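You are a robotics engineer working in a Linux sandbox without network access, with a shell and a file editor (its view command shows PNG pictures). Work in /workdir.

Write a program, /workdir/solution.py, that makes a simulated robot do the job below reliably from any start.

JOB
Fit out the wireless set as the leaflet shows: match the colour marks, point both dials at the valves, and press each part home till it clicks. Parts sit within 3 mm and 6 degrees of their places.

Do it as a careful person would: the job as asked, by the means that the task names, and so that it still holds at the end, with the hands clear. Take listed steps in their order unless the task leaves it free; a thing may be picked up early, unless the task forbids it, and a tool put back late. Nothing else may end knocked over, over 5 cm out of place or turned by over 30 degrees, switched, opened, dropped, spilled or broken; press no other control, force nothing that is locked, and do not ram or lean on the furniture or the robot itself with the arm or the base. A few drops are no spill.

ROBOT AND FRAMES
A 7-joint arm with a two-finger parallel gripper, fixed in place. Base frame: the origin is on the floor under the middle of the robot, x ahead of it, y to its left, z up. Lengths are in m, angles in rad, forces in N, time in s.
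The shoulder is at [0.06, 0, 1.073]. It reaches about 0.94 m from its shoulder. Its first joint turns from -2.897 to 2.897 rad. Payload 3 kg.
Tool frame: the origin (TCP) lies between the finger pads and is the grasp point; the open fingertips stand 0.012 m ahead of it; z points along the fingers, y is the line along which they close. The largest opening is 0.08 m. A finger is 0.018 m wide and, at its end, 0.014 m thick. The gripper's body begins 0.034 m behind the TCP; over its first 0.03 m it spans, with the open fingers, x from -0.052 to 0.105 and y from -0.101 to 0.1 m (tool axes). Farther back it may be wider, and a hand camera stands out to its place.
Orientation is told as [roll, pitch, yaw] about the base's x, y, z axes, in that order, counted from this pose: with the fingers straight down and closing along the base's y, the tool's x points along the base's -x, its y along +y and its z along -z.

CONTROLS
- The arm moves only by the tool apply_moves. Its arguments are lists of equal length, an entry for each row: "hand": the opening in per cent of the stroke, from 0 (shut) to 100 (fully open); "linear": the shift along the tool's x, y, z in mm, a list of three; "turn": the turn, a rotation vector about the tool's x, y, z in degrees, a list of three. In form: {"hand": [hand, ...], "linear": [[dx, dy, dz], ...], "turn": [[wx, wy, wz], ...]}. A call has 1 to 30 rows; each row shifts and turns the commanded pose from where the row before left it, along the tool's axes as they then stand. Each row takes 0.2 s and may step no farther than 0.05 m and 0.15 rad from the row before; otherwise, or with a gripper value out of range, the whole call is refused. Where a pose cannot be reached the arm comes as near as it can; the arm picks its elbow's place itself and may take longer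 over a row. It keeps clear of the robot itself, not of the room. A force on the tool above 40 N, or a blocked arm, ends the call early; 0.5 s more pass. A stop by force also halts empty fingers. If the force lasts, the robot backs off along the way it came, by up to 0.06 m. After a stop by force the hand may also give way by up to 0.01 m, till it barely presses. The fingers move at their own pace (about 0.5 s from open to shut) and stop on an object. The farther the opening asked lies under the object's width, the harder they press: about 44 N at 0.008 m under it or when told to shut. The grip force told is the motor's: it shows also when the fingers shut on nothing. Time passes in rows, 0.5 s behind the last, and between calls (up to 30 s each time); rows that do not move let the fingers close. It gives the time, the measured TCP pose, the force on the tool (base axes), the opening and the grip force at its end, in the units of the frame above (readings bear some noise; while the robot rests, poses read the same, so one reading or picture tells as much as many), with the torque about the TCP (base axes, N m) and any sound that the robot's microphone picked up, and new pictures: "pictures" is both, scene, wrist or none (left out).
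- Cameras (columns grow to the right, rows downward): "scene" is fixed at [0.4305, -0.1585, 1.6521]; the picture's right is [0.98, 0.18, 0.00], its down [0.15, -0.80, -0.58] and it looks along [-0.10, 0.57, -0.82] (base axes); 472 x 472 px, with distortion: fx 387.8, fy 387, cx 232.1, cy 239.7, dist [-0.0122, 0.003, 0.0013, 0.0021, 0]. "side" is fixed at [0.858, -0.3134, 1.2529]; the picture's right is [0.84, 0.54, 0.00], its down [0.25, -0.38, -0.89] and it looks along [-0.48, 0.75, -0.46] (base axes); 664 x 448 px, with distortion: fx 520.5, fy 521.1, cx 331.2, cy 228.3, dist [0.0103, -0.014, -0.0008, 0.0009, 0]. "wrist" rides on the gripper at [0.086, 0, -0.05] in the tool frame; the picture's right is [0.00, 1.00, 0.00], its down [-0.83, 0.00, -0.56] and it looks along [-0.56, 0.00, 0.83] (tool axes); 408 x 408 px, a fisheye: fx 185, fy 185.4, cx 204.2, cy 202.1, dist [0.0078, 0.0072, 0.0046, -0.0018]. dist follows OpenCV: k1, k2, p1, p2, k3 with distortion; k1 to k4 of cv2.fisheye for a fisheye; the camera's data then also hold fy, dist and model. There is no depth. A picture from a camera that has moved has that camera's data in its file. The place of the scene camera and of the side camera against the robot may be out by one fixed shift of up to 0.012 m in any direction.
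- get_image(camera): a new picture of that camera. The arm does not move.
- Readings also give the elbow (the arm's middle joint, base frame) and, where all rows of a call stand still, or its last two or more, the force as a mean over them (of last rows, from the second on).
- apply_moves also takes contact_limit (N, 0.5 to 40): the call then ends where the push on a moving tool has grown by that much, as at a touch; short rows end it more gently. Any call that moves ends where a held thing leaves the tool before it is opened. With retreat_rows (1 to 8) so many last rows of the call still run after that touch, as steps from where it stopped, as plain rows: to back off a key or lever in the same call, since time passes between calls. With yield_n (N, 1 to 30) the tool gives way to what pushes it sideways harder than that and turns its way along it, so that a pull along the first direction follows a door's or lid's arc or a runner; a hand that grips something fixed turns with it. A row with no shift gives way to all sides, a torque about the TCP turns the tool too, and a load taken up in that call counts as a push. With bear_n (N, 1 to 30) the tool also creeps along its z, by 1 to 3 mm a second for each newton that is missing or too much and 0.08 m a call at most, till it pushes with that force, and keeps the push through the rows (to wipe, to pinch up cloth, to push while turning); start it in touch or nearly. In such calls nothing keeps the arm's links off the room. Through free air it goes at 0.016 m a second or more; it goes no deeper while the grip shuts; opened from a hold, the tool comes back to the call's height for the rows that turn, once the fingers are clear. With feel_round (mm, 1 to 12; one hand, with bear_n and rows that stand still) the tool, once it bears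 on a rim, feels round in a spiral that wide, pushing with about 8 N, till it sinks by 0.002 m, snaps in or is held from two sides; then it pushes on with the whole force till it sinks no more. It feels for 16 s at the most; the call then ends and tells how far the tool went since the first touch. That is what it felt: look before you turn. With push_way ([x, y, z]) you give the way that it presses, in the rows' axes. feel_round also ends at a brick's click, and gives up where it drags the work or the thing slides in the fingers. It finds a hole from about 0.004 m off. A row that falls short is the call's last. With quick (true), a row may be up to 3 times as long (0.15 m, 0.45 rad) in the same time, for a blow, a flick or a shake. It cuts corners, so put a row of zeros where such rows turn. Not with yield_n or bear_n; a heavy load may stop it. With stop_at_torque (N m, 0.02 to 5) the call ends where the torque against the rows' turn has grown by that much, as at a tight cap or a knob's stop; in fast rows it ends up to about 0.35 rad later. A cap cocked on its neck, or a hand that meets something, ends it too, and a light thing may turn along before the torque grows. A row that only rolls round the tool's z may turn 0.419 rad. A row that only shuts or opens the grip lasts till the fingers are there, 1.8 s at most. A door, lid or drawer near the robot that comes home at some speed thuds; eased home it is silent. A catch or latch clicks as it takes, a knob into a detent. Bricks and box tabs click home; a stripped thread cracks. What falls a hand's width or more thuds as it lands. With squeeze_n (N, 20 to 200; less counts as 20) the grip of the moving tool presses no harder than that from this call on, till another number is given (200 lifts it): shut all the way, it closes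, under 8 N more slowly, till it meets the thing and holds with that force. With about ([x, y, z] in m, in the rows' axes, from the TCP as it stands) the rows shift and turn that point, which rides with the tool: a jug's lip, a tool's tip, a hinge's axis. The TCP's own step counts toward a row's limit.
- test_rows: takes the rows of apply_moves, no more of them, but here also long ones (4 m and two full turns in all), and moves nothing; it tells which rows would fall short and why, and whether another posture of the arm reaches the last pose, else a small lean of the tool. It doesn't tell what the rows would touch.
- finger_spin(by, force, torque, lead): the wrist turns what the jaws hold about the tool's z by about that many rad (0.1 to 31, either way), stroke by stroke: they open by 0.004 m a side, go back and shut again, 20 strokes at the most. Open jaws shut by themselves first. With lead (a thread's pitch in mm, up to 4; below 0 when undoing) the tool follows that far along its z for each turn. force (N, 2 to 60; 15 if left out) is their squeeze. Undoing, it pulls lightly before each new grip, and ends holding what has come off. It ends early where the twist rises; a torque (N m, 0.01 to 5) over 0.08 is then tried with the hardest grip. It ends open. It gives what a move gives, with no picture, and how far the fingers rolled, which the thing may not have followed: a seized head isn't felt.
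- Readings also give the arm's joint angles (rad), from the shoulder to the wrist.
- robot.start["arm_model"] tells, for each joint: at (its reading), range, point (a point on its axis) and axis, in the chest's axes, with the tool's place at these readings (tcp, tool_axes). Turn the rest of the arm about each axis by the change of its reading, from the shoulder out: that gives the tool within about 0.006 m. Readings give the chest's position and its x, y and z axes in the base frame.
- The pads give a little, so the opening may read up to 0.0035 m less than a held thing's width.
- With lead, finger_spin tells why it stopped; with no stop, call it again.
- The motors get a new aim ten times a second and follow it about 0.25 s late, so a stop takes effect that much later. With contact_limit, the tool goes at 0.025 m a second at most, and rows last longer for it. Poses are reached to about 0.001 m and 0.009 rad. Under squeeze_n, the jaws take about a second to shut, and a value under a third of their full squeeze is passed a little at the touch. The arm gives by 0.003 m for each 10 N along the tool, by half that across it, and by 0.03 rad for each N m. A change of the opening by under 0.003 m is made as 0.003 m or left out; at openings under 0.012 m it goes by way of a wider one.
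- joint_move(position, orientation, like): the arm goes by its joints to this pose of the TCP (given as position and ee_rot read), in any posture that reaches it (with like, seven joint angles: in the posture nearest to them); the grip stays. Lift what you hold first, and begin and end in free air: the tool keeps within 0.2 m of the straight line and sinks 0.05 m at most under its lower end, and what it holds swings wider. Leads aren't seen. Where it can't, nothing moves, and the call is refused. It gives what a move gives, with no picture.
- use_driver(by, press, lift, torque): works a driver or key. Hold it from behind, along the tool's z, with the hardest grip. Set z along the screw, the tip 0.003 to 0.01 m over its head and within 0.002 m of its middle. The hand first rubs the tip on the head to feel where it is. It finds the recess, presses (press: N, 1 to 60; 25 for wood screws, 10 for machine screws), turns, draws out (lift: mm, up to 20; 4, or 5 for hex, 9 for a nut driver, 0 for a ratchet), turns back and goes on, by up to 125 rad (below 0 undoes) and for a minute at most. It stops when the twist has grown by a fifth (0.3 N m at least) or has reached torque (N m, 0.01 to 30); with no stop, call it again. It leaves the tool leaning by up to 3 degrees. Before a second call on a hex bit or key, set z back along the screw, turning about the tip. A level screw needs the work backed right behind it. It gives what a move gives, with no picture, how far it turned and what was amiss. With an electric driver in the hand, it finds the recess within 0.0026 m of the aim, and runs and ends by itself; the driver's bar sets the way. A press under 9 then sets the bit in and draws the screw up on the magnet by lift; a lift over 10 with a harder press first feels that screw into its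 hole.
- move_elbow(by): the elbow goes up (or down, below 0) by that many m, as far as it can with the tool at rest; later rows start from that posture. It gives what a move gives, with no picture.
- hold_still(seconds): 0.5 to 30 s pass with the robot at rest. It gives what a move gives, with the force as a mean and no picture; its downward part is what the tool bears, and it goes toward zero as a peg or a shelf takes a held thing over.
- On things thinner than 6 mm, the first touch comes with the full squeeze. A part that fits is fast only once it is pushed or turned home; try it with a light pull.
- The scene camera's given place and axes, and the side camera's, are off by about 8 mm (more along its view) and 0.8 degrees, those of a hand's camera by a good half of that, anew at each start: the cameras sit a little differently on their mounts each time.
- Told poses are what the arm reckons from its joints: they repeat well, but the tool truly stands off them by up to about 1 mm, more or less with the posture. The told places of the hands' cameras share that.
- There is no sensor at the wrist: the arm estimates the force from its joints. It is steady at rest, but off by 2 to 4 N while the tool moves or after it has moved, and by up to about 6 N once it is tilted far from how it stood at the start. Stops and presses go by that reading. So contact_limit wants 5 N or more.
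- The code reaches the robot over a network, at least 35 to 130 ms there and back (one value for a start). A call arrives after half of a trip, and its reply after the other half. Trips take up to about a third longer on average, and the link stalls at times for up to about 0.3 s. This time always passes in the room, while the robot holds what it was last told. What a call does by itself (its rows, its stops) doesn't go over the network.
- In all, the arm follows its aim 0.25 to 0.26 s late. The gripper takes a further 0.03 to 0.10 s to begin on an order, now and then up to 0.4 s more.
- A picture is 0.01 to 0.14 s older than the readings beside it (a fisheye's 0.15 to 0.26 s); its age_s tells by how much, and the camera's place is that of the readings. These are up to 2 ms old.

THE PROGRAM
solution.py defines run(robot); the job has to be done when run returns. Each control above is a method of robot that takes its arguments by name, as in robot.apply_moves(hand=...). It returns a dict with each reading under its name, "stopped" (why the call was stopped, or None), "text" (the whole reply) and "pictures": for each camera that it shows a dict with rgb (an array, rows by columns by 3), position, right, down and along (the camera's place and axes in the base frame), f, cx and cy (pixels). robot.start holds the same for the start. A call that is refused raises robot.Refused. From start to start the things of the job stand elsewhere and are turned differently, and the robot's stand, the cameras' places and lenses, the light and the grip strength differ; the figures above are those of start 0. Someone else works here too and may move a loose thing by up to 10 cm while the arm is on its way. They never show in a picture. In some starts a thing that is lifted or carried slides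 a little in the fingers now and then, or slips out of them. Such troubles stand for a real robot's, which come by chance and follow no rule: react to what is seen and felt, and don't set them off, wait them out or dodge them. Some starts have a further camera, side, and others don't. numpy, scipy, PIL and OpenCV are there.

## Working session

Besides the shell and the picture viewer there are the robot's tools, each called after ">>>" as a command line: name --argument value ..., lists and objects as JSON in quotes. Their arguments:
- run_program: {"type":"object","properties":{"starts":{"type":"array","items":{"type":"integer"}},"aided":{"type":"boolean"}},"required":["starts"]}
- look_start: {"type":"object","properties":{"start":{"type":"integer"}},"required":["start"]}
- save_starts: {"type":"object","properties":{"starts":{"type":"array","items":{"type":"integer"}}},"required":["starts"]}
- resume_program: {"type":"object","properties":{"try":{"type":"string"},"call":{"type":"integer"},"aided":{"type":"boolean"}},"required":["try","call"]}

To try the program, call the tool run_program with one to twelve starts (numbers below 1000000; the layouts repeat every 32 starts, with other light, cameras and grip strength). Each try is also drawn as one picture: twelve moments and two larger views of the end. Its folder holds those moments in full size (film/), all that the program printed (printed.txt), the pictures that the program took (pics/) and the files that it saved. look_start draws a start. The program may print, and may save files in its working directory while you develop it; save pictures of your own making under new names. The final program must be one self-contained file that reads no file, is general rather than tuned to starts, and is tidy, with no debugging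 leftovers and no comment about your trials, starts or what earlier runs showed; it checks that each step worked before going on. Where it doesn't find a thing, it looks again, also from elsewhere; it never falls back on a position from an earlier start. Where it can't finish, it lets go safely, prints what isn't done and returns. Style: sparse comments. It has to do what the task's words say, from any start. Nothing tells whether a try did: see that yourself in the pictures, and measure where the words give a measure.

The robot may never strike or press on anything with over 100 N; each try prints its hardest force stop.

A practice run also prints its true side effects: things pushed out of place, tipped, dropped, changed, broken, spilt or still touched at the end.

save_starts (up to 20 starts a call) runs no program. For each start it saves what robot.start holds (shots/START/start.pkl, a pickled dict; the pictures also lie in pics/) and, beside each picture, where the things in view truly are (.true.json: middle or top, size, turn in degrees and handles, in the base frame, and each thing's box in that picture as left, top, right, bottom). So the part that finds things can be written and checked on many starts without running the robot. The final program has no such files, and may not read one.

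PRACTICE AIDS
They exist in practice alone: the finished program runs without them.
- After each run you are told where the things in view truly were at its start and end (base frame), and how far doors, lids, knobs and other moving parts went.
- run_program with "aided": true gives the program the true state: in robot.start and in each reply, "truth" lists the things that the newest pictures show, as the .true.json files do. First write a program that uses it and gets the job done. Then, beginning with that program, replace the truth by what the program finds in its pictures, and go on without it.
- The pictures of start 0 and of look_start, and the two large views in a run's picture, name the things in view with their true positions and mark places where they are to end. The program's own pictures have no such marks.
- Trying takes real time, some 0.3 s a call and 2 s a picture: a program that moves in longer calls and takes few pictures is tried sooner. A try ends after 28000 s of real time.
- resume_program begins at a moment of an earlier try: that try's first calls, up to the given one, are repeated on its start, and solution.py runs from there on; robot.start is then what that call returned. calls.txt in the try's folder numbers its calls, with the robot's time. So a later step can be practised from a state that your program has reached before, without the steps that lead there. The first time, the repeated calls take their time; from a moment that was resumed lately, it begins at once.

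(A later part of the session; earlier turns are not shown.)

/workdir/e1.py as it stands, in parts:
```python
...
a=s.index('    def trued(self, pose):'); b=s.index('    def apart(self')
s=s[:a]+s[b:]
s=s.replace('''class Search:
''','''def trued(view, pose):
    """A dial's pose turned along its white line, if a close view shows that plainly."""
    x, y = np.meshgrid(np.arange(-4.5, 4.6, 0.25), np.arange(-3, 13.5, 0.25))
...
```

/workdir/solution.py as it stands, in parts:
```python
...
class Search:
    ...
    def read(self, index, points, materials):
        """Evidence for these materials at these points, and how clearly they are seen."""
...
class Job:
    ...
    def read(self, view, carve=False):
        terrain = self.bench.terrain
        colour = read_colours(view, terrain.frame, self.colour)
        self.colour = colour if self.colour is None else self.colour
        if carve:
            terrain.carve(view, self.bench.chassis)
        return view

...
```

>>> run_program --starts '[112,113,114,115,116,117,118,119,120,121,122,123]' --aided false

```text
start 112: the program ran to its end; ended at 829 s after 570 calls; force stops 0; side effects: none; picture: runs/043_start112/film.png
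truly, at the start (base frame, m): silver valve middle [0.446, 0.349, 0.758], turned -179.0 degrees; blue valve middle [0.62, 0.243, 0.791], turned -91.0 degrees; silver valve middle [0.716, 0.282, 0.758], turned 60.0 degrees; orange valve middle [0.671, 0.373, 0.764], turned -32.0 degrees; silver valve middle [0.548, 0.277, 0.791], turned -91.0 degrees; red coil middle [0.693, -0.285, 0.748], turned -122.0 degrees; yellow coil middle [0.501, -0.401, 0.748], turned 65.0 degrees; green coil middle [0.439, -0.168, 0.748], turned 157.0 degrees; crystal detector middle [0.461, -0.26, 0.748], turned -126.0 degrees; white link plug middle [0.786, -0.247, 0.748], turned -78.0 degrees; white link plug middle [0.405, -0.008, 0.748], turned -119.0 degrees; tuning dial middle [0.457, 0.145, 0.752], turned -5.0 degrees; tuning dial middle [0.547, 0.121, 0.752], turned -75.0 degrees; small cream knob middle [0.476, -0.049, 0.75], turned -61.0 degrees; small cream knob middle [0.729, -0.222, 0.75], turned 47.0 degrees; small cream knob middle [0.557, -0.026, 0.75], turned 67.0 degrees
truly, at the end (base frame, m): silver valve middle [0.78, 0.03, 0.823], turned -103.0 degrees; blue valve middle [0.78, 0.092, 0.824], turned 37.0 degrees; silver valve middle [0.78, -0.094, 0.824], turned -93.0 degrees; orange valve middle [0.779, -0.032, 0.824], turned -111.0 degrees; silver valve middle [0.78, 0.154, 0.824], turned -24.0 degrees; red coil middle [0.714, 0.152, 0.815], turned 90.0 degrees; yellow coil middle [0.714, 0.098, 0.817], turned 90.0 degrees; green coil middle [0.714, 0.044, 0.819], turned 89.0 degrees; crystal detector middle [0.714, -0.008, 0.803], turned -90.0 degrees; white link plug middle [0.714, -0.098, 0.8], turned -90.0 degrees; white link plug middle [0.714, -0.054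, 0.8], turned -90.0 degrees; tuning dial middle [0.642, 0.148, 0.794], turned -90.0 degrees; tuning dial middle [0.642, -0.088, 0.794], turned -89.0 degrees; small cream knob middle [0.642, 0.08, 0.793], turned -45.0 degrees; small cream knob middle [0.642, -0.02, 0.793], turned 82.0 degrees; small cream knob middle [0.642, 0.03, 0.793], turned 128.0 degrees
All parts clicked home.

start 113: the program ran to its end; ended at 888 s after 574 calls; force stops 0; side effects: none; picture: runs/043_start113/film.png
truly, at the start (base frame, m): silver valve middle [0.533, 0.444, 0.791], turned -82.0 degrees; blue valve middle [0.744, 0.402, 0.758], turned 144.0 degrees; silver valve middle [0.609, 0.422, 0.791], turned -82.0 degrees; orange valve middle [0.778, 0.493, 0.758], turned 71.0 degrees; silver valve middle [0.542, 0.379, 0.791], turned -82.0 degrees; red coil middle [0.538, 0.082, 0.748], turned 48.0 degrees; yellow coil middle [0.749, -0.248, 0.748], turned 138.0 degrees; green coil middle [0.464, -0.141, 0.748], turned -30.0 degrees; crystal detector middle [0.456, -0.217, 0.748], turned 67.0 degrees; white link plug middle [0.506, -0.305, 0.748], turned -173.0 degrees; white link plug middle [0.405, 0.065, 0.748], turned 44.0 degrees; tuning dial middle [0.531, 0.269, 0.752], turned -83.0 degrees; tuning dial middle [0.482, 0.179, 0.752], turned 39.0 degrees; small cream knob middle [0.463, 0.109, 0.75], turned 35.0 degrees; small cream knob middle [0.426, 0.287, 0.75], turned 136.0 degrees; small cream knob middle [0.491, -0.067, 0.75], turned -133.0 degrees
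truly, at the end (base frame, m): silver valve middle [0.78, 0.13, 0.824], turned 167.0 degrees; blue valve middle [0.78, 0.192, 0.824], turned 167.0 degrees; silver valve middle [0.78, 0.006, 0.824], turned -87.0 degrees; orange valve middle [0.78, 0.068, 0.824], turned -116.0 degrees; silver valve middle [0.78, 0.254, 0.824], turned 159.0 degrees; red coil middle [0.714, 0.252, 0.815], turned 90.0 degrees; yellow coil middle [0.714, 0.198, 0.817], turned 90.0 degrees; green coil middle [0.714, 0.144, 0.819], turned 89.0 degrees; crystal detector middle [0.714, 0.092, 0.803], turned -90.0 degrees; white link plug middle [0.714, 0.002, 0.8], turned -90.0 degrees; white link plug middle [0.714, 0.046, 0.8], turned -90.0 degrees; tuning dial middle [0.642, 0.012, 0.794], turned -90.0 degrees; tuning dial middle [0.642, 0.248, 0.794], turned -90.0 degrees; small cream knob middle [0.642, 0.08, 0.793], turned 57.0 degrees; small cream knob middle [0.642, 0.18, 0.793], turned 117.0 degrees; small cream knob middle [0.642, 0.13, 0.793], turned -81.0 degrees
All parts clicked home.

start 114: the program ran to its end; ended at 1105 s after 694 calls; force stops 0; side effects: none; picture: runs/043_start114/film.png
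truly, at the start (base frame, m): silver valve middle [0.569, 0.49, 0.758], turned -129.0 degrees; blue valve middle [0.739, 0.237, 0.758], turned 167.0 degrees; silver valve middle [0.638, 0.32, 0.791], turned -75.0 degrees; orange valve middle [0.861, 0.359, 0.758], turned 50.0 degrees; silver valve middle [0.484, 0.243, 0.758], turned 80.0 degrees; red coil middle [0.764, -0.407, 0.748], turned 1.0 degrees; yellow coil middle [0.484, 0.016, 0.748], turned 23.0 degrees; green coil middle [0.493, -0.249, 0.748], turned 51.0 degrees; crystal detector middle [0.801, -0.342, 0.748], turned -54.0 degrees; white link plug middle [0.767, -0.258, 0.748], turned 161.0 degrees; white link plug middle [0.671, -0.417, 0.748], turned -116.0 degrees; tuning dial middle [0.486, 0.138, 0.752], turned -133.0 degrees; tuning dial middle [0.585, 0.076, 0.752], turned -92.0 degrees; small cream knob middle [0.56, -0.026, 0.75], turned -62.0 degrees; small cream knob middle [0.499, -0.091, 0.75], turned 19.0 degrees; small cream knob middle [0.565, -0.107, 0.75], turned 94.0 degrees
truly, at the end (base frame, m): silver valve middle [0.83, 0.104, 0.824], turned 92.0 degrees; blue valve middle [0.83, 0.042, 0.824], turned -98.0 degrees; silver valve middle [0.83, -0.144, 0.824], turned 115.0 degrees; orange valve middle [0.83, -0.082, 0.824], turned -126.0 degrees; silver valve middle [0.83, -0.02, 0.824], turned -23.0 degrees; red coil middle [0.764, 0.102, 0.815], turned 90.0 degrees; yellow coil middle [0.764, 0.048, 0.817], turned 90.0 degrees; green coil middle [0.764, -0.006, 0.819], turned 90.0 degrees; crystal detector middle [0.764, -0.058, 0.803], turned -90.0 degrees; white link plug middle [0.764, -0.104, 0.8], turned -90.0 degrees; white link plug middle [0.764, -0.148,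 0.8], turned -89.0 degrees; tuning dial middle [0.692, -0.138, 0.794], turned -91.0 degrees; tuning dial middle [0.692, 0.098, 0.794], turned -90.0 degrees; small cream knob middle [0.692, -0.02, 0.793], turned -103.0 degrees; small cream knob middle [0.692, -0.07, 0.793], turned -7.0 degrees; small cream knob middle [0.692, 0.03, 0.793], turned 108.0 degrees
All parts clicked home.

start 115: the program ran to its end; ended at 937 s after 641 calls; force stops 0; side effects: none; picture: runs/043_start115/film.png
truly, at the start (base frame, m): silver valve middle [0.241, 0.519, 0.758], turned 113.0 degrees; blue valve middle [0.415, 0.604, 0.765], turned -53.0 degrees; silver valve middle [0.362, 0.708, 0.791], turned -40.0 degrees; orange valve middle [0.311, 0.751, 0.791], turned -40.0 degrees; silver valve middle [0.341, 0.56, 0.763], turned -131.0 degrees; red coil middle [0.683, 0.017, 0.748], turned -25.0 degrees; yellow coil middle [0.861, 0.32, 0.748], turned -46.0 degrees; green coil middle [0.483, 0.276, 0.748], turned -130.0 degrees; crystal detector middle [0.748, 0.102, 0.748], turned 74.0 degrees; white link plug middle [0.389, 0.197, 0.748], turned -1.0 degrees; white link plug middle [0.826, 0.247, 0.748], turned -119.0 degrees; tuning dial middle [0.349, 0.468, 0.752], turned -46.0 degrees; tuning dial middle [0.411, 0.344, 0.752], turned 133.0 degrees; small cream knob middle [0.421, 0.421, 0.75], turned -10.0 degrees; small cream knob middle [0.273, 0.39, 0.75], turned -62.0 degrees; small cream knob middle [0.535, 0.097, 0.75], turned 17.0 degrees
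truly, at the end (base frame, m): silver valve middle [0.636, 0.538, 0.824], turned -111.0 degrees; blue valve middle [0.592, 0.582, 0.824], turned -101.0 degrees; silver valve middle [0.724, 0.45, 0.824], turned 0.0 degrees; orange valve middle [0.68, 0.494, 0.824], turned -131.0 degrees; silver valve middle [0.549, 0.625, 0.824], turned 179.0 degrees; red coil middle [0.503, 0.577, 0.815], turned 135.0 degrees; yellow coil middle [0.542, 0.539, 0.817], turned 135.0 degrees; green coil middle [0.58, 0.501, 0.819], turned 135.0 degrees; crystal detector middle [0.617, 0.464, 0.803], turned -46.0 degrees; white link plug middle [0.649, 0.431, 0.8], turned -45.0 degrees; white link plug middle [0.68, 0.4, 0.8], turned -45.0 degrees; tuning dial middle [0.455, 0.523, 0.794], turned -45.0 degrees; tuning dial middle [0.622, 0.356, 0.794], turned -45.0 degrees; small cream knob middle [0.574, 0.405, 0.793], turned -70.0 degrees; small cream knob middle [0.539, 0.44, 0.793], turned -118.0 degrees; small cream knob middle [0.504, 0.475, 0.793], turned 43.0 degrees
All parts clicked home.

start 116: the program ran to its end; ended at 867 s after 563 calls; force stops 1, the hardest at 40 N; side effects: none; picture: runs/043_start116/film.png
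truly, at the start (base frame, m): silver valve middle [0.456, 0.375, 0.758], turned 161.0 degrees; blue valve middle [0.624, 0.204, 0.791], turned -90.0 degrees; silver valve middle [0.624, 0.27, 0.791], turned -90.0 degrees; orange valve middle [0.774, 0.353, 0.758], turned 154.0 degrees; silver valve middle [0.466, 0.31, 0.758], turned 107.0 degrees; red coil middle [0.448, -0.227, 0.748], turned -84.0 degrees; yellow coil middle [0.483, -0.132, 0.748], turned 140.0 degrees; green coil middle [0.475, -0.446, 0.748], turned 126.0 degrees; crystal detector middle [0.434, -0.03, 0.748], turned 134.0 degrees; white link plug middle [0.776, -0.31, 0.748], turned 93.0 degrees; white link plug middle [0.815, -0.386, 0.748], turned -109.0 degrees; tuning dial middle [0.464, 0.043, 0.752], turned 44.0 degrees; tuning dial middle [0.553, 0.003, 0.752], turned -177.0 degrees; small cream knob middle [0.546, 0.135, 0.75], turned 28.0 degrees; small cream knob middle [0.373, -0.189, 0.75], turned -15.0 degrees; small cream knob middle [0.558, -0.084, 0.75], turned 34.0 degrees
truly, at the end (base frame, m): silver valve middle [0.781, -0.02, 0.824], turned -177.0 degrees; blue valve middle [0.78, 0.042, 0.824], turned 145.0 degrees; silver valve middle [0.78, 0.104, 0.824], turned -139.0 degrees; orange valve middle [0.78, -0.082, 0.824], turned -105.0 degrees; silver valve middle [0.78, -0.144, 0.824], turned 106.0 degrees; red coil middle [0.714, 0.102, 0.815], turned 89.0 degrees; yellow coil middle [0.714, 0.048, 0.817], turned 90.0 degrees; green coil middle [0.714, -0.006, 0.819], turned 90.0 degrees; crystal detector middle [0.714, -0.058, 0.803], turned -90.0 degrees; white link plug middle [0.714, -0.148, 0.8], turned -90.0 degrees; white link plug middle [0.714, -0.104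, 0.8], turned -90.0 degrees; tuning dial middle [0.642, 0.098, 0.794], turned -89.0 degrees; tuning dial middle [0.642, -0.138, 0.794], turned -90.0 degrees; small cream knob middle [0.642, -0.07, 0.793], turned 29.0 degrees; small cream knob middle [0.642, 0.03, 0.793], turned 12.0 degrees; small cream knob middle [0.642, -0.02, 0.793], turned -1.0 degrees
All parts clicked home.

start 117: the program ran to its end; ended at 1029 s after 697 calls; force stops 0; side effects: none; picture: runs/043_start117/film.png
truly, at the start (base frame, m): silver valve middle [0.496, 0.434, 0.758], turned -100.0 degrees; blue valve middle [0.699, 0.306, 0.791], turned -94.0 degrees; silver valve middle [0.704, 0.372, 0.791], turned -94.0 degrees; orange valve middle [0.709, 0.438, 0.791], turned -94.0 degrees; silver valve middle [0.409, 0.327, 0.758], turned 137.0 degrees; red coil middle [0.423, -0.028, 0.748], turned -73.0 degrees; yellow coil middle [0.466, -0.226, 0.748], turned 116.0 degrees; green coil middle [0.551, -0.056, 0.748], turned -146.0 degrees; crystal detector middle [0.489, -0.013, 0.748], turned 86.0 degrees; white link plug middle [0.838, -0.201, 0.748], turned 164.0 degrees; white link plug middle [0.392, -0.205, 0.748], turned -91.0 degrees; tuning dial middle [0.546, 0.25, 0.752], turned -104.0 degrees; tuning dial middle [0.535, 0.063, 0.752], turned -121.0 degrees; small cream knob middle [0.747, -0.188, 0.75], turned -52.0 degrees; small cream knob middle [0.496, 0.141, 0.75], turned -21.0 degrees; small cream knob middle [0.645, -0.321, 0.75], turned -47.0 degrees
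truly, at the end (base frame, m): silver valve middle [0.78, 0.08, 0.824], turned 151.0 degrees; blue valve middle [0.78, 0.142, 0.824], turned -27.0 degrees; silver valve middle [0.78, -0.044, 0.824], turned -159.0 degrees; orange valve middle [0.781, 0.018, 0.824], turned 127.0 degrees; silver valve middle [0.78, 0.204, 0.824], turned 106.0 degrees; red coil middle [0.714, 0.202, 0.815], turned 90.0 degrees; yellow coil middle [0.714, 0.148, 0.817], turned 90.0 degrees; green coil middle [0.714, 0.094, 0.819], turned 90.0 degrees; crystal detector middle [0.714, 0.042, 0.803], turned 90.0 degrees; white link plug middle [0.714, -0.048, 0.8], turned -90.0 degrees; white link plug middle [0.714, -0.004, 0.8], turned -90.0 degrees; tuning dial middle [0.642, 0.198, 0.794], turned -90.0 degrees; tuning dial middle [0.642, -0.038, 0.794], turned -91.0 degrees; small cream knob middle [0.642, 0.13, 0.793], turned -36.0 degrees; small cream knob middle [0.642, 0.08, 0.793], turned 24.0 degrees; small cream knob middle [0.642, 0.03, 0.793], turned -30.0 degrees
While fitting the red coil: stopped in row 4: the held thing left the tool; the commanded pose is now the measured one
While fitting the red coil: a part slipped out of the hand
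All parts clicked home.

start 118: the program ran to its end; ended at 1092 s after 698 calls; force stops 1, the hardest at 40 N; side effects: none; picture: runs/043_start118/film.png
truly, at the start (base frame, m): silver valve middle [0.195, 0.698, 0.791], turned -43.0 degrees; blue valve middle [0.317, 0.684, 0.791], turned -43.0 degrees; silver valve middle [0.303, 0.817, 0.758], turned 144.0 degrees; orange valve middle [0.22, 0.774, 0.791], turned -43.0 degrees; silver valve middle [0.244, 0.654, 0.791], turned -43.0 degrees; red coil middle [0.85, 0.376, 0.748], turned 68.0 degrees; yellow coil middle [0.688, 0.433, 0.748], turned 151.0 degrees; green coil middle [0.52, 0.39, 0.748], turned -35.0 degrees; crystal detector middle [0.437, 0.434, 0.748], turned 76.0 degrees; white link plug middle [0.603, 0.186, 0.748], turned 56.0 degrees; white link plug middle [0.74, 0.375, 0.748], turned 34.0 degrees; tuning dial middle [0.345, 0.579, 0.752], turned -45.0 degrees; tuning dial middle [0.244, 0.526, 0.752], turned 142.0 degrees; small cream knob middle [0.349, 0.746, 0.75], turned -29.0 degrees; small cream knob middle [0.389, 0.47, 0.75], turned -119.0 degrees; small cream knob middle [0.414, 0.343, 0.75], turned 51.0 degrees
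truly, at the end (base frame, m): silver valve middle [0.601, 0.643, 0.824], turned 178.0 degrees; blue valve middle [0.557, 0.687, 0.824], turned -78.0 degrees; silver valve middle [0.689, 0.555, 0.824], turned -90.0 degrees; orange valve middle [0.645, 0.599, 0.824], turned -97.0 degrees; silver valve middle [0.514, 0.731, 0.824], turned -144.0 degrees; red coil middle [0.468, 0.683, 0.815], turned -45.0 degrees; yellow coil middle [0.506, 0.645, 0.817], turned -45.0 degrees; green coil middle [0.545, 0.606, 0.819], turned -45.0 degrees; crystal detector middle [0.581, 0.57, 0.803], turned -46.0 degrees; white link plug middle [0.614, 0.537, 0.8], turned -45.0 degrees; white link plug middle [0.645, 0.506, 0.8], turned -45.0 degrees; tuning dial middle [0.587, 0.462, 0.794], turned -43.0 degrees; tuning dial middle [0.42, 0.629, 0.794], turned -44.0 degrees; small cream knob middle [0.539, 0.51, 0.793], turned 54.0 degrees; small cream knob middle [0.468, 0.581, 0.793], turned 78.0 degrees; small cream knob middle [0.504, 0.546, 0.793], turned 94.0 degrees
All parts clicked home.

start 119: the program ran to its end; ended at 824 s after 561 calls; force stops 1, the hardest at 40 N; side effects: none; picture: runs/043_start119/film.png
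truly, at the start (base frame, m): silver valve middle [0.533, 0.424, 0.791], turned -82.0 degrees; blue valve middle [0.758, 0.292, 0.758], turned -107.0 degrees; silver valve middle [0.73, 0.424, 0.758], turned 98.0 degrees; orange valve middle [0.6, 0.466, 0.791], turned -82.0 degrees; silver valve middle [0.542, 0.358, 0.791], turned -82.0 degrees; red coil middle [0.79, -0.26, 0.748], turned 83.0 degrees; yellow coil middle [0.398, -0.033, 0.748], turned 45.0 degrees; green coil middle [0.766, -0.151, 0.748], turned 163.0 degrees; crystal detector middle [0.459, -0.182, 0.748], turned 21.0 degrees; white link plug middle [0.472, -0.274, 0.748], turned 7.0 degrees; white link plug middle [0.646, -0.325, 0.748], turned -155.0 degrees; tuning dial middle [0.544, 0.233, 0.752], turned -117.0 degrees; tuning dial middle [0.533, 0.121, 0.752], turned 22.0 degrees; small cream knob middle [0.406, 0.204, 0.75], turned -156.0 degrees; small cream knob middle [0.555, -0.038, 0.75], turned -155.0 degrees; small cream knob middle [0.511, 0.027, 0.75], turned -5.0 degrees
truly, at the end (base frame, m): silver valve middle [0.78, 0.204, 0.823], turned -145.0 degrees; blue valve middle [0.78, 0.142, 0.824], turned -148.0 degrees; silver valve middle [0.78, -0.044, 0.824], turned -78.0 degrees; orange valve middle [0.78, 0.018, 0.824], turned -104.0 degrees; silver valve middle [0.78, 0.08, 0.824], turned 97.0 degrees; red coil middle [0.714, 0.202, 0.815], turned 89.0 degrees; yellow coil middle [0.714, 0.148, 0.817], turned 90.0 degrees; green coil middle [0.714, 0.094, 0.819], turned 90.0 degrees; crystal detector middle [0.714, 0.042, 0.803], turned -91.0 degrees; white link plug middle [0.714, -0.004, 0.8], turned -90.0 degrees; white link plug middle [0.714, -0.048, 0.8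], turned -90.0 degrees; tuning dial middle [0.642, 0.198, 0.794], turned -90.0 degrees; tuning dial middle [0.642, -0.038, 0.794], turned -90.0 degrees; small cream knob middle [0.642, 0.03, 0.793], turned -136.0 degrees; small cream knob middle [0.642, 0.08, 0.793], turned -109.0 degrees; small cream knob middle [0.642, 0.13, 0.793], turned 5.0 degrees
All parts clicked home.

start 120: the program ran to its end; ended at 1031 s after 692 calls; force stops 0; side effects: none; picture: runs/043_start120/film.png
truly, at the start (base frame, m): silver valve middle [0.116, 0.584, 0.758], turned -3.0 degrees; blue valve middle [0.368, 0.585, 0.791], turned -45.0 degrees; silver valve middle [0.321, 0.632, 0.791], turned -45.0 degrees; orange valve middle [0.402, 0.806, 0.758], turned 151.0 degrees; silver valve middle [0.151, 0.524, 0.758], turned 156.0 degrees; red coil middle [0.486, 0.131, 0.748], turned -152.0 degrees; yellow coil middle [0.799, 0.14, 0.748], turned -161.0 degrees; green coil middle [0.681, 0.087, 0.748], turned 68.0 degrees; crystal detector middle [0.868, 0.313, 0.748], turned -144.0 degrees; white link plug middle [0.641, 0.281, 0.751], turned -45.0 degrees; white link plug middle [0.795, 0.363, 0.748], turned -178.0 degrees; tuning dial middle [0.257, 0.401, 0.752], turned 105.0 degrees; tuning dial middle [0.36, 0.424, 0.752], turned 164.0 degrees; small cream knob middle [0.465, 0.316, 0.75], turned 124.0 degrees; small cream knob middle [0.566, 0.165, 0.75], turned -29.0 degrees; small cream knob middle [0.53, 0.326, 0.75], turned -121.0 degrees
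truly, at the end (base frame, m): silver valve middle [0.637, 0.538, 0.824], turned -112.0 degrees; blue valve middle [0.593, 0.581, 0.824], turned -166.0 degrees; silver valve middle [0.549, 0.625, 0.824], turned -162.0 degrees; orange valve middle [0.681, 0.494, 0.824], turned -55.0 degrees; silver valve middle [0.724, 0.451, 0.824], turned -120.0 degrees; red coil middle [0.504, 0.577, 0.815], turned 134.0 degrees; yellow coil middle [0.542, 0.539, 0.817], turned 135.0 degrees; green coil middle [0.58, 0.501, 0.819], turned 135.0 degrees; crystal detector middle [0.617, 0.464, 0.803], turned 135.0 degrees; white link plug middle [0.68, 0.4, 0.8], turned -46.0 degrees; white link plug middle [0.649, 0.431, 0.8], turned -45.0 degrees; tuning dial middle [0.456, 0.523, 0.794], turned -45.0 degrees; tuning dial middle [0.622, 0.356, 0.794], turned -45.0 degrees; small cream knob middle [0.539, 0.44, 0.793], turned 82.0 degrees; small cream knob middle [0.574, 0.404, 0.793], turned -54.0 degrees; small cream knob middle [0.504, 0.475, 0.793], turned -133.0 degrees
All parts clicked home.

start 121: the program ran to its end; ended at 1074 s after 712 calls; force stops 1, the hardest at 40 N; side effects: none; picture: runs/043_start121/film.png
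truly, at the start (base frame, m): silver valve middle [0.304, 0.536, 0.791], turned -48.0 degrees; blue valve middle [0.423, 0.51, 0.791], turned -48.0 degrees; silver valve middle [0.46, 0.564, 0.758], turned -119.0 degrees; orange valve middle [0.436, 0.704, 0.758], turned 74.0 degrees; silver valve middle [0.347, 0.486, 0.791], turned -48.0 degrees; red coil middle [0.596, 0.134, 0.748], turned 30.0 degrees; yellow coil middle [0.665, 0.08, 0.748], turned 42.0 degrees; green coil middle [0.931, 0.17, 0.748], turned 73.0 degrees; crystal detector middle [0.527, 0.196, 0.748], turned 104.0 degrees; white link plug middle [0.556, 0.299, 0.748], turned -85.0 degrees; white link plug middle [0.864, 0.332, 0.748], turned 131.0 degrees; tuning dial middle [0.409, 0.387, 0.752], turned -47.0 degrees; tuning dial middle [0.475, 0.264, 0.752], turned 163.0 degrees; small cream knob middle [0.617, 0.209, 0.75], turned -147.0 degrees; small cream knob middle [0.346, 0.263, 0.75], turned 110.0 degrees; small cream knob middle [0.728, -0.059, 0.75], turned -145.0 degrees
truly, at the end (base frame, m): silver valve middle [0.795, 0.379, 0.824], turned -155.0 degrees; blue valve middle [0.664, 0.511, 0.824], turned 94.0 degrees; silver valve middle [0.62, 0.554, 0.824], turned -173.0 degrees; orange valve middle [0.751, 0.423, 0.824], turned -81.0 degrees; silver valve middle [0.708, 0.467, 0.824], turned -36.0 degrees; red coil middle [0.574, 0.506, 0.815], turned 135.0 degrees; yellow coil middle [0.612, 0.468, 0.817], turned -45.0 degrees; green coil middle [0.651, 0.43, 0.819], turned 135.0 degrees; crystal detector middle [0.687, 0.393, 0.803], turned 136.0 degrees; white link plug middle [0.751, 0.329, 0.8], turned 135.0 degrees; white link plug middle [0.72, 0.36, 0.8],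 turned 135.0 degrees; tuning dial middle [0.693, 0.286, 0.794], turned -46.0 degrees; tuning dial middle [0.526, 0.452, 0.794], turned -45.0 degrees; small cream knob middle [0.61, 0.369, 0.793], turned -11.0 degrees; small cream knob middle [0.645, 0.334, 0.793], turned 74.0 degrees; small cream knob middle [0.574, 0.404, 0.793], turned -102.0 degrees
All parts clicked home.

start 122: the program ran to its end; ended at 912 s after 631 calls; force stops 0; side effects: none; picture: runs/043_start122/film.png
truly, at the start (base frame, m): silver valve middle [0.168, 0.58, 0.758], turned -35.0 degrees; blue valve middle [0.361, 0.716, 0.791], turned -54.0 degrees; silver valve middle [0.322, 0.77, 0.791], turned -54.0 degrees; orange valve middle [0.284, 0.823, 0.791], turned -54.0 degrees; silver valve middle [0.283, 0.701, 0.791], turned -54.0 degrees; red coil middle [0.804, 0.461, 0.748], turned -74.0 degrees; yellow coil middle [0.711, 0.121, 0.748], turned 98.0 degrees; green coil middle [0.466, 0.316, 0.748], turned 115.0 degrees; crystal detector middle [0.351, 0.472, 0.748], turned 20.0 degrees; white link plug middle [0.536, 0.166, 0.748], turned 133.0 degrees; white link plug middle [0.51, 0.246, 0.748], turned -30.0 degrees; tuning dial middle [0.341, 0.574, 0.752], turned -45.0 degrees; tuning dial middle [0.396, 0.516, 0.752], turned -40.0 degrees; small cream knob middle [0.544, 0.355, 0.75], turned 54.0 degrees; small cream knob middle [0.251, 0.595, 0.75], turned -126.0 degrees; small cream knob middle [0.731, 0.403, 0.75], turned 159.0 degrees
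truly, at the end (base frame, m): silver valve middle [0.689, 0.556, 0.824], turned -87.0 degrees; blue valve middle [0.557, 0.687, 0.824], turned -111.0 degrees; silver valve middle [0.601, 0.644, 0.824], turned -101.0 degrees; orange valve middle [0.645, 0.6, 0.824], turned 0.0 degrees; silver valve middle [0.513, 0.732, 0.824], turned -13.0 degrees; red coil middle [0.468, 0.683, 0.815], turned -44.0 degrees; yellow coil middle [0.506, 0.645, 0.817], turned -45.0 degrees; green coil middle [0.544, 0.607, 0.819], turned -45.0 degrees; crystal detector middle [0.581, 0.57, 0.803], turned -46.0 degrees; white link plug middle [0.614, 0.537, 0.8], turned -45.0 degrees; white link plug middle [0.645, 0.506, 0.8], turned -45.0 degrees; tuning dial middle [0.587, 0.462, 0.794], turned -45.0 degrees; tuning dial middle [0.42, 0.629, 0.794], turned -45.0 degrees; small cream knob middle [0.503, 0.546, 0.793], turned 108.0 degrees; small cream knob middle [0.468, 0.581, 0.793], turned -120.0 degrees; small cream knob middle [0.539, 0.511, 0.793], turned -70.0 degrees
All parts clicked home.

start 123: the program ran to its end; ended at 1038 s after 683 calls; force stops 1, the hardest at 43 N; side effects: none; picture: runs/043_start123/film.png
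truly, at the start (base frame, m): silver valve middle [0.155, 0.722, 0.758], turned 148.0 degrees; blue valve middle [0.332, 0.621, 0.791], turned -45.0 degrees; silver valve middle [0.439, 0.772, 0.758], turned 44.0 degrees; orange valve middle [0.311, 0.811, 0.758], turned 94.0 degrees; silver valve middle [0.134, 0.538, 0.758], turned -80.0 degrees; red coil middle [0.742, 0.4, 0.748], turned -115.0 degrees; yellow coil middle [0.754, 0.176, 0.748], turned 40.0 degrees; green coil middle [0.641, 0.084, 0.748], turned -18.0 degrees; crystal detector middle [0.79, 0.244, 0.748], turned -48.0 degrees; white link plug middle [0.498, 0.16, 0.748], turned 163.0 degrees; white link plug middle [0.453, 0.358, 0.748], turned 165.0 degrees; tuning dial middle [0.273, 0.374, 0.752], turned -127.0 degrees; tuning dial middle [0.368, 0.447, 0.752], turned -43.0 degrees; small cream knob middle [0.338, 0.532, 0.75], turned 102.0 degrees; small cream knob middle [0.495, 0.293, 0.75], turned 71.0 degrees; small cream knob middle [0.579, 0.121, 0.75], turned 5.0 degrees
truly, at the end (base frame, m): silver valve middle [0.514, 0.66, 0.824], turned 94.0 degrees; blue valve middle [0.558, 0.617, 0.824], turned 124.0 degrees; silver valve middle [0.601, 0.573, 0.824], turned -159.0 degrees; orange valve middle [0.645, 0.529, 0.824], turned -84.0 degrees; silver valve middle [0.689, 0.485, 0.824], turned -123.0 degrees; red coil middle [0.468, 0.612, 0.815], turned -44.0 degrees; yellow coil middle [0.506, 0.574, 0.817], turned -45.0 degrees; green coil middle [0.545, 0.536, 0.819], turned -45.0 degrees; crystal detector middle [0.581, 0.499, 0.803], turned -45.0 degrees; white link plug middle [0.614, 0.467, 0.8], turned -45.0 degrees; white link plug middle [0.645, 0.435, 0.8],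 turned -45.0 degrees; tuning dial middle [0.587, 0.392, 0.794], turned -45.0 degrees; tuning dial middle [0.42, 0.559, 0.794], turned -44.0 degrees; small cream knob middle [0.539, 0.44, 0.793], turned -154.0 degrees; small cream knob middle [0.504, 0.475, 0.793], turned 87.0 degrees; small cream knob middle [0.468, 0.51, 0.793], turned 50.0 degrees
All parts clicked home.
```

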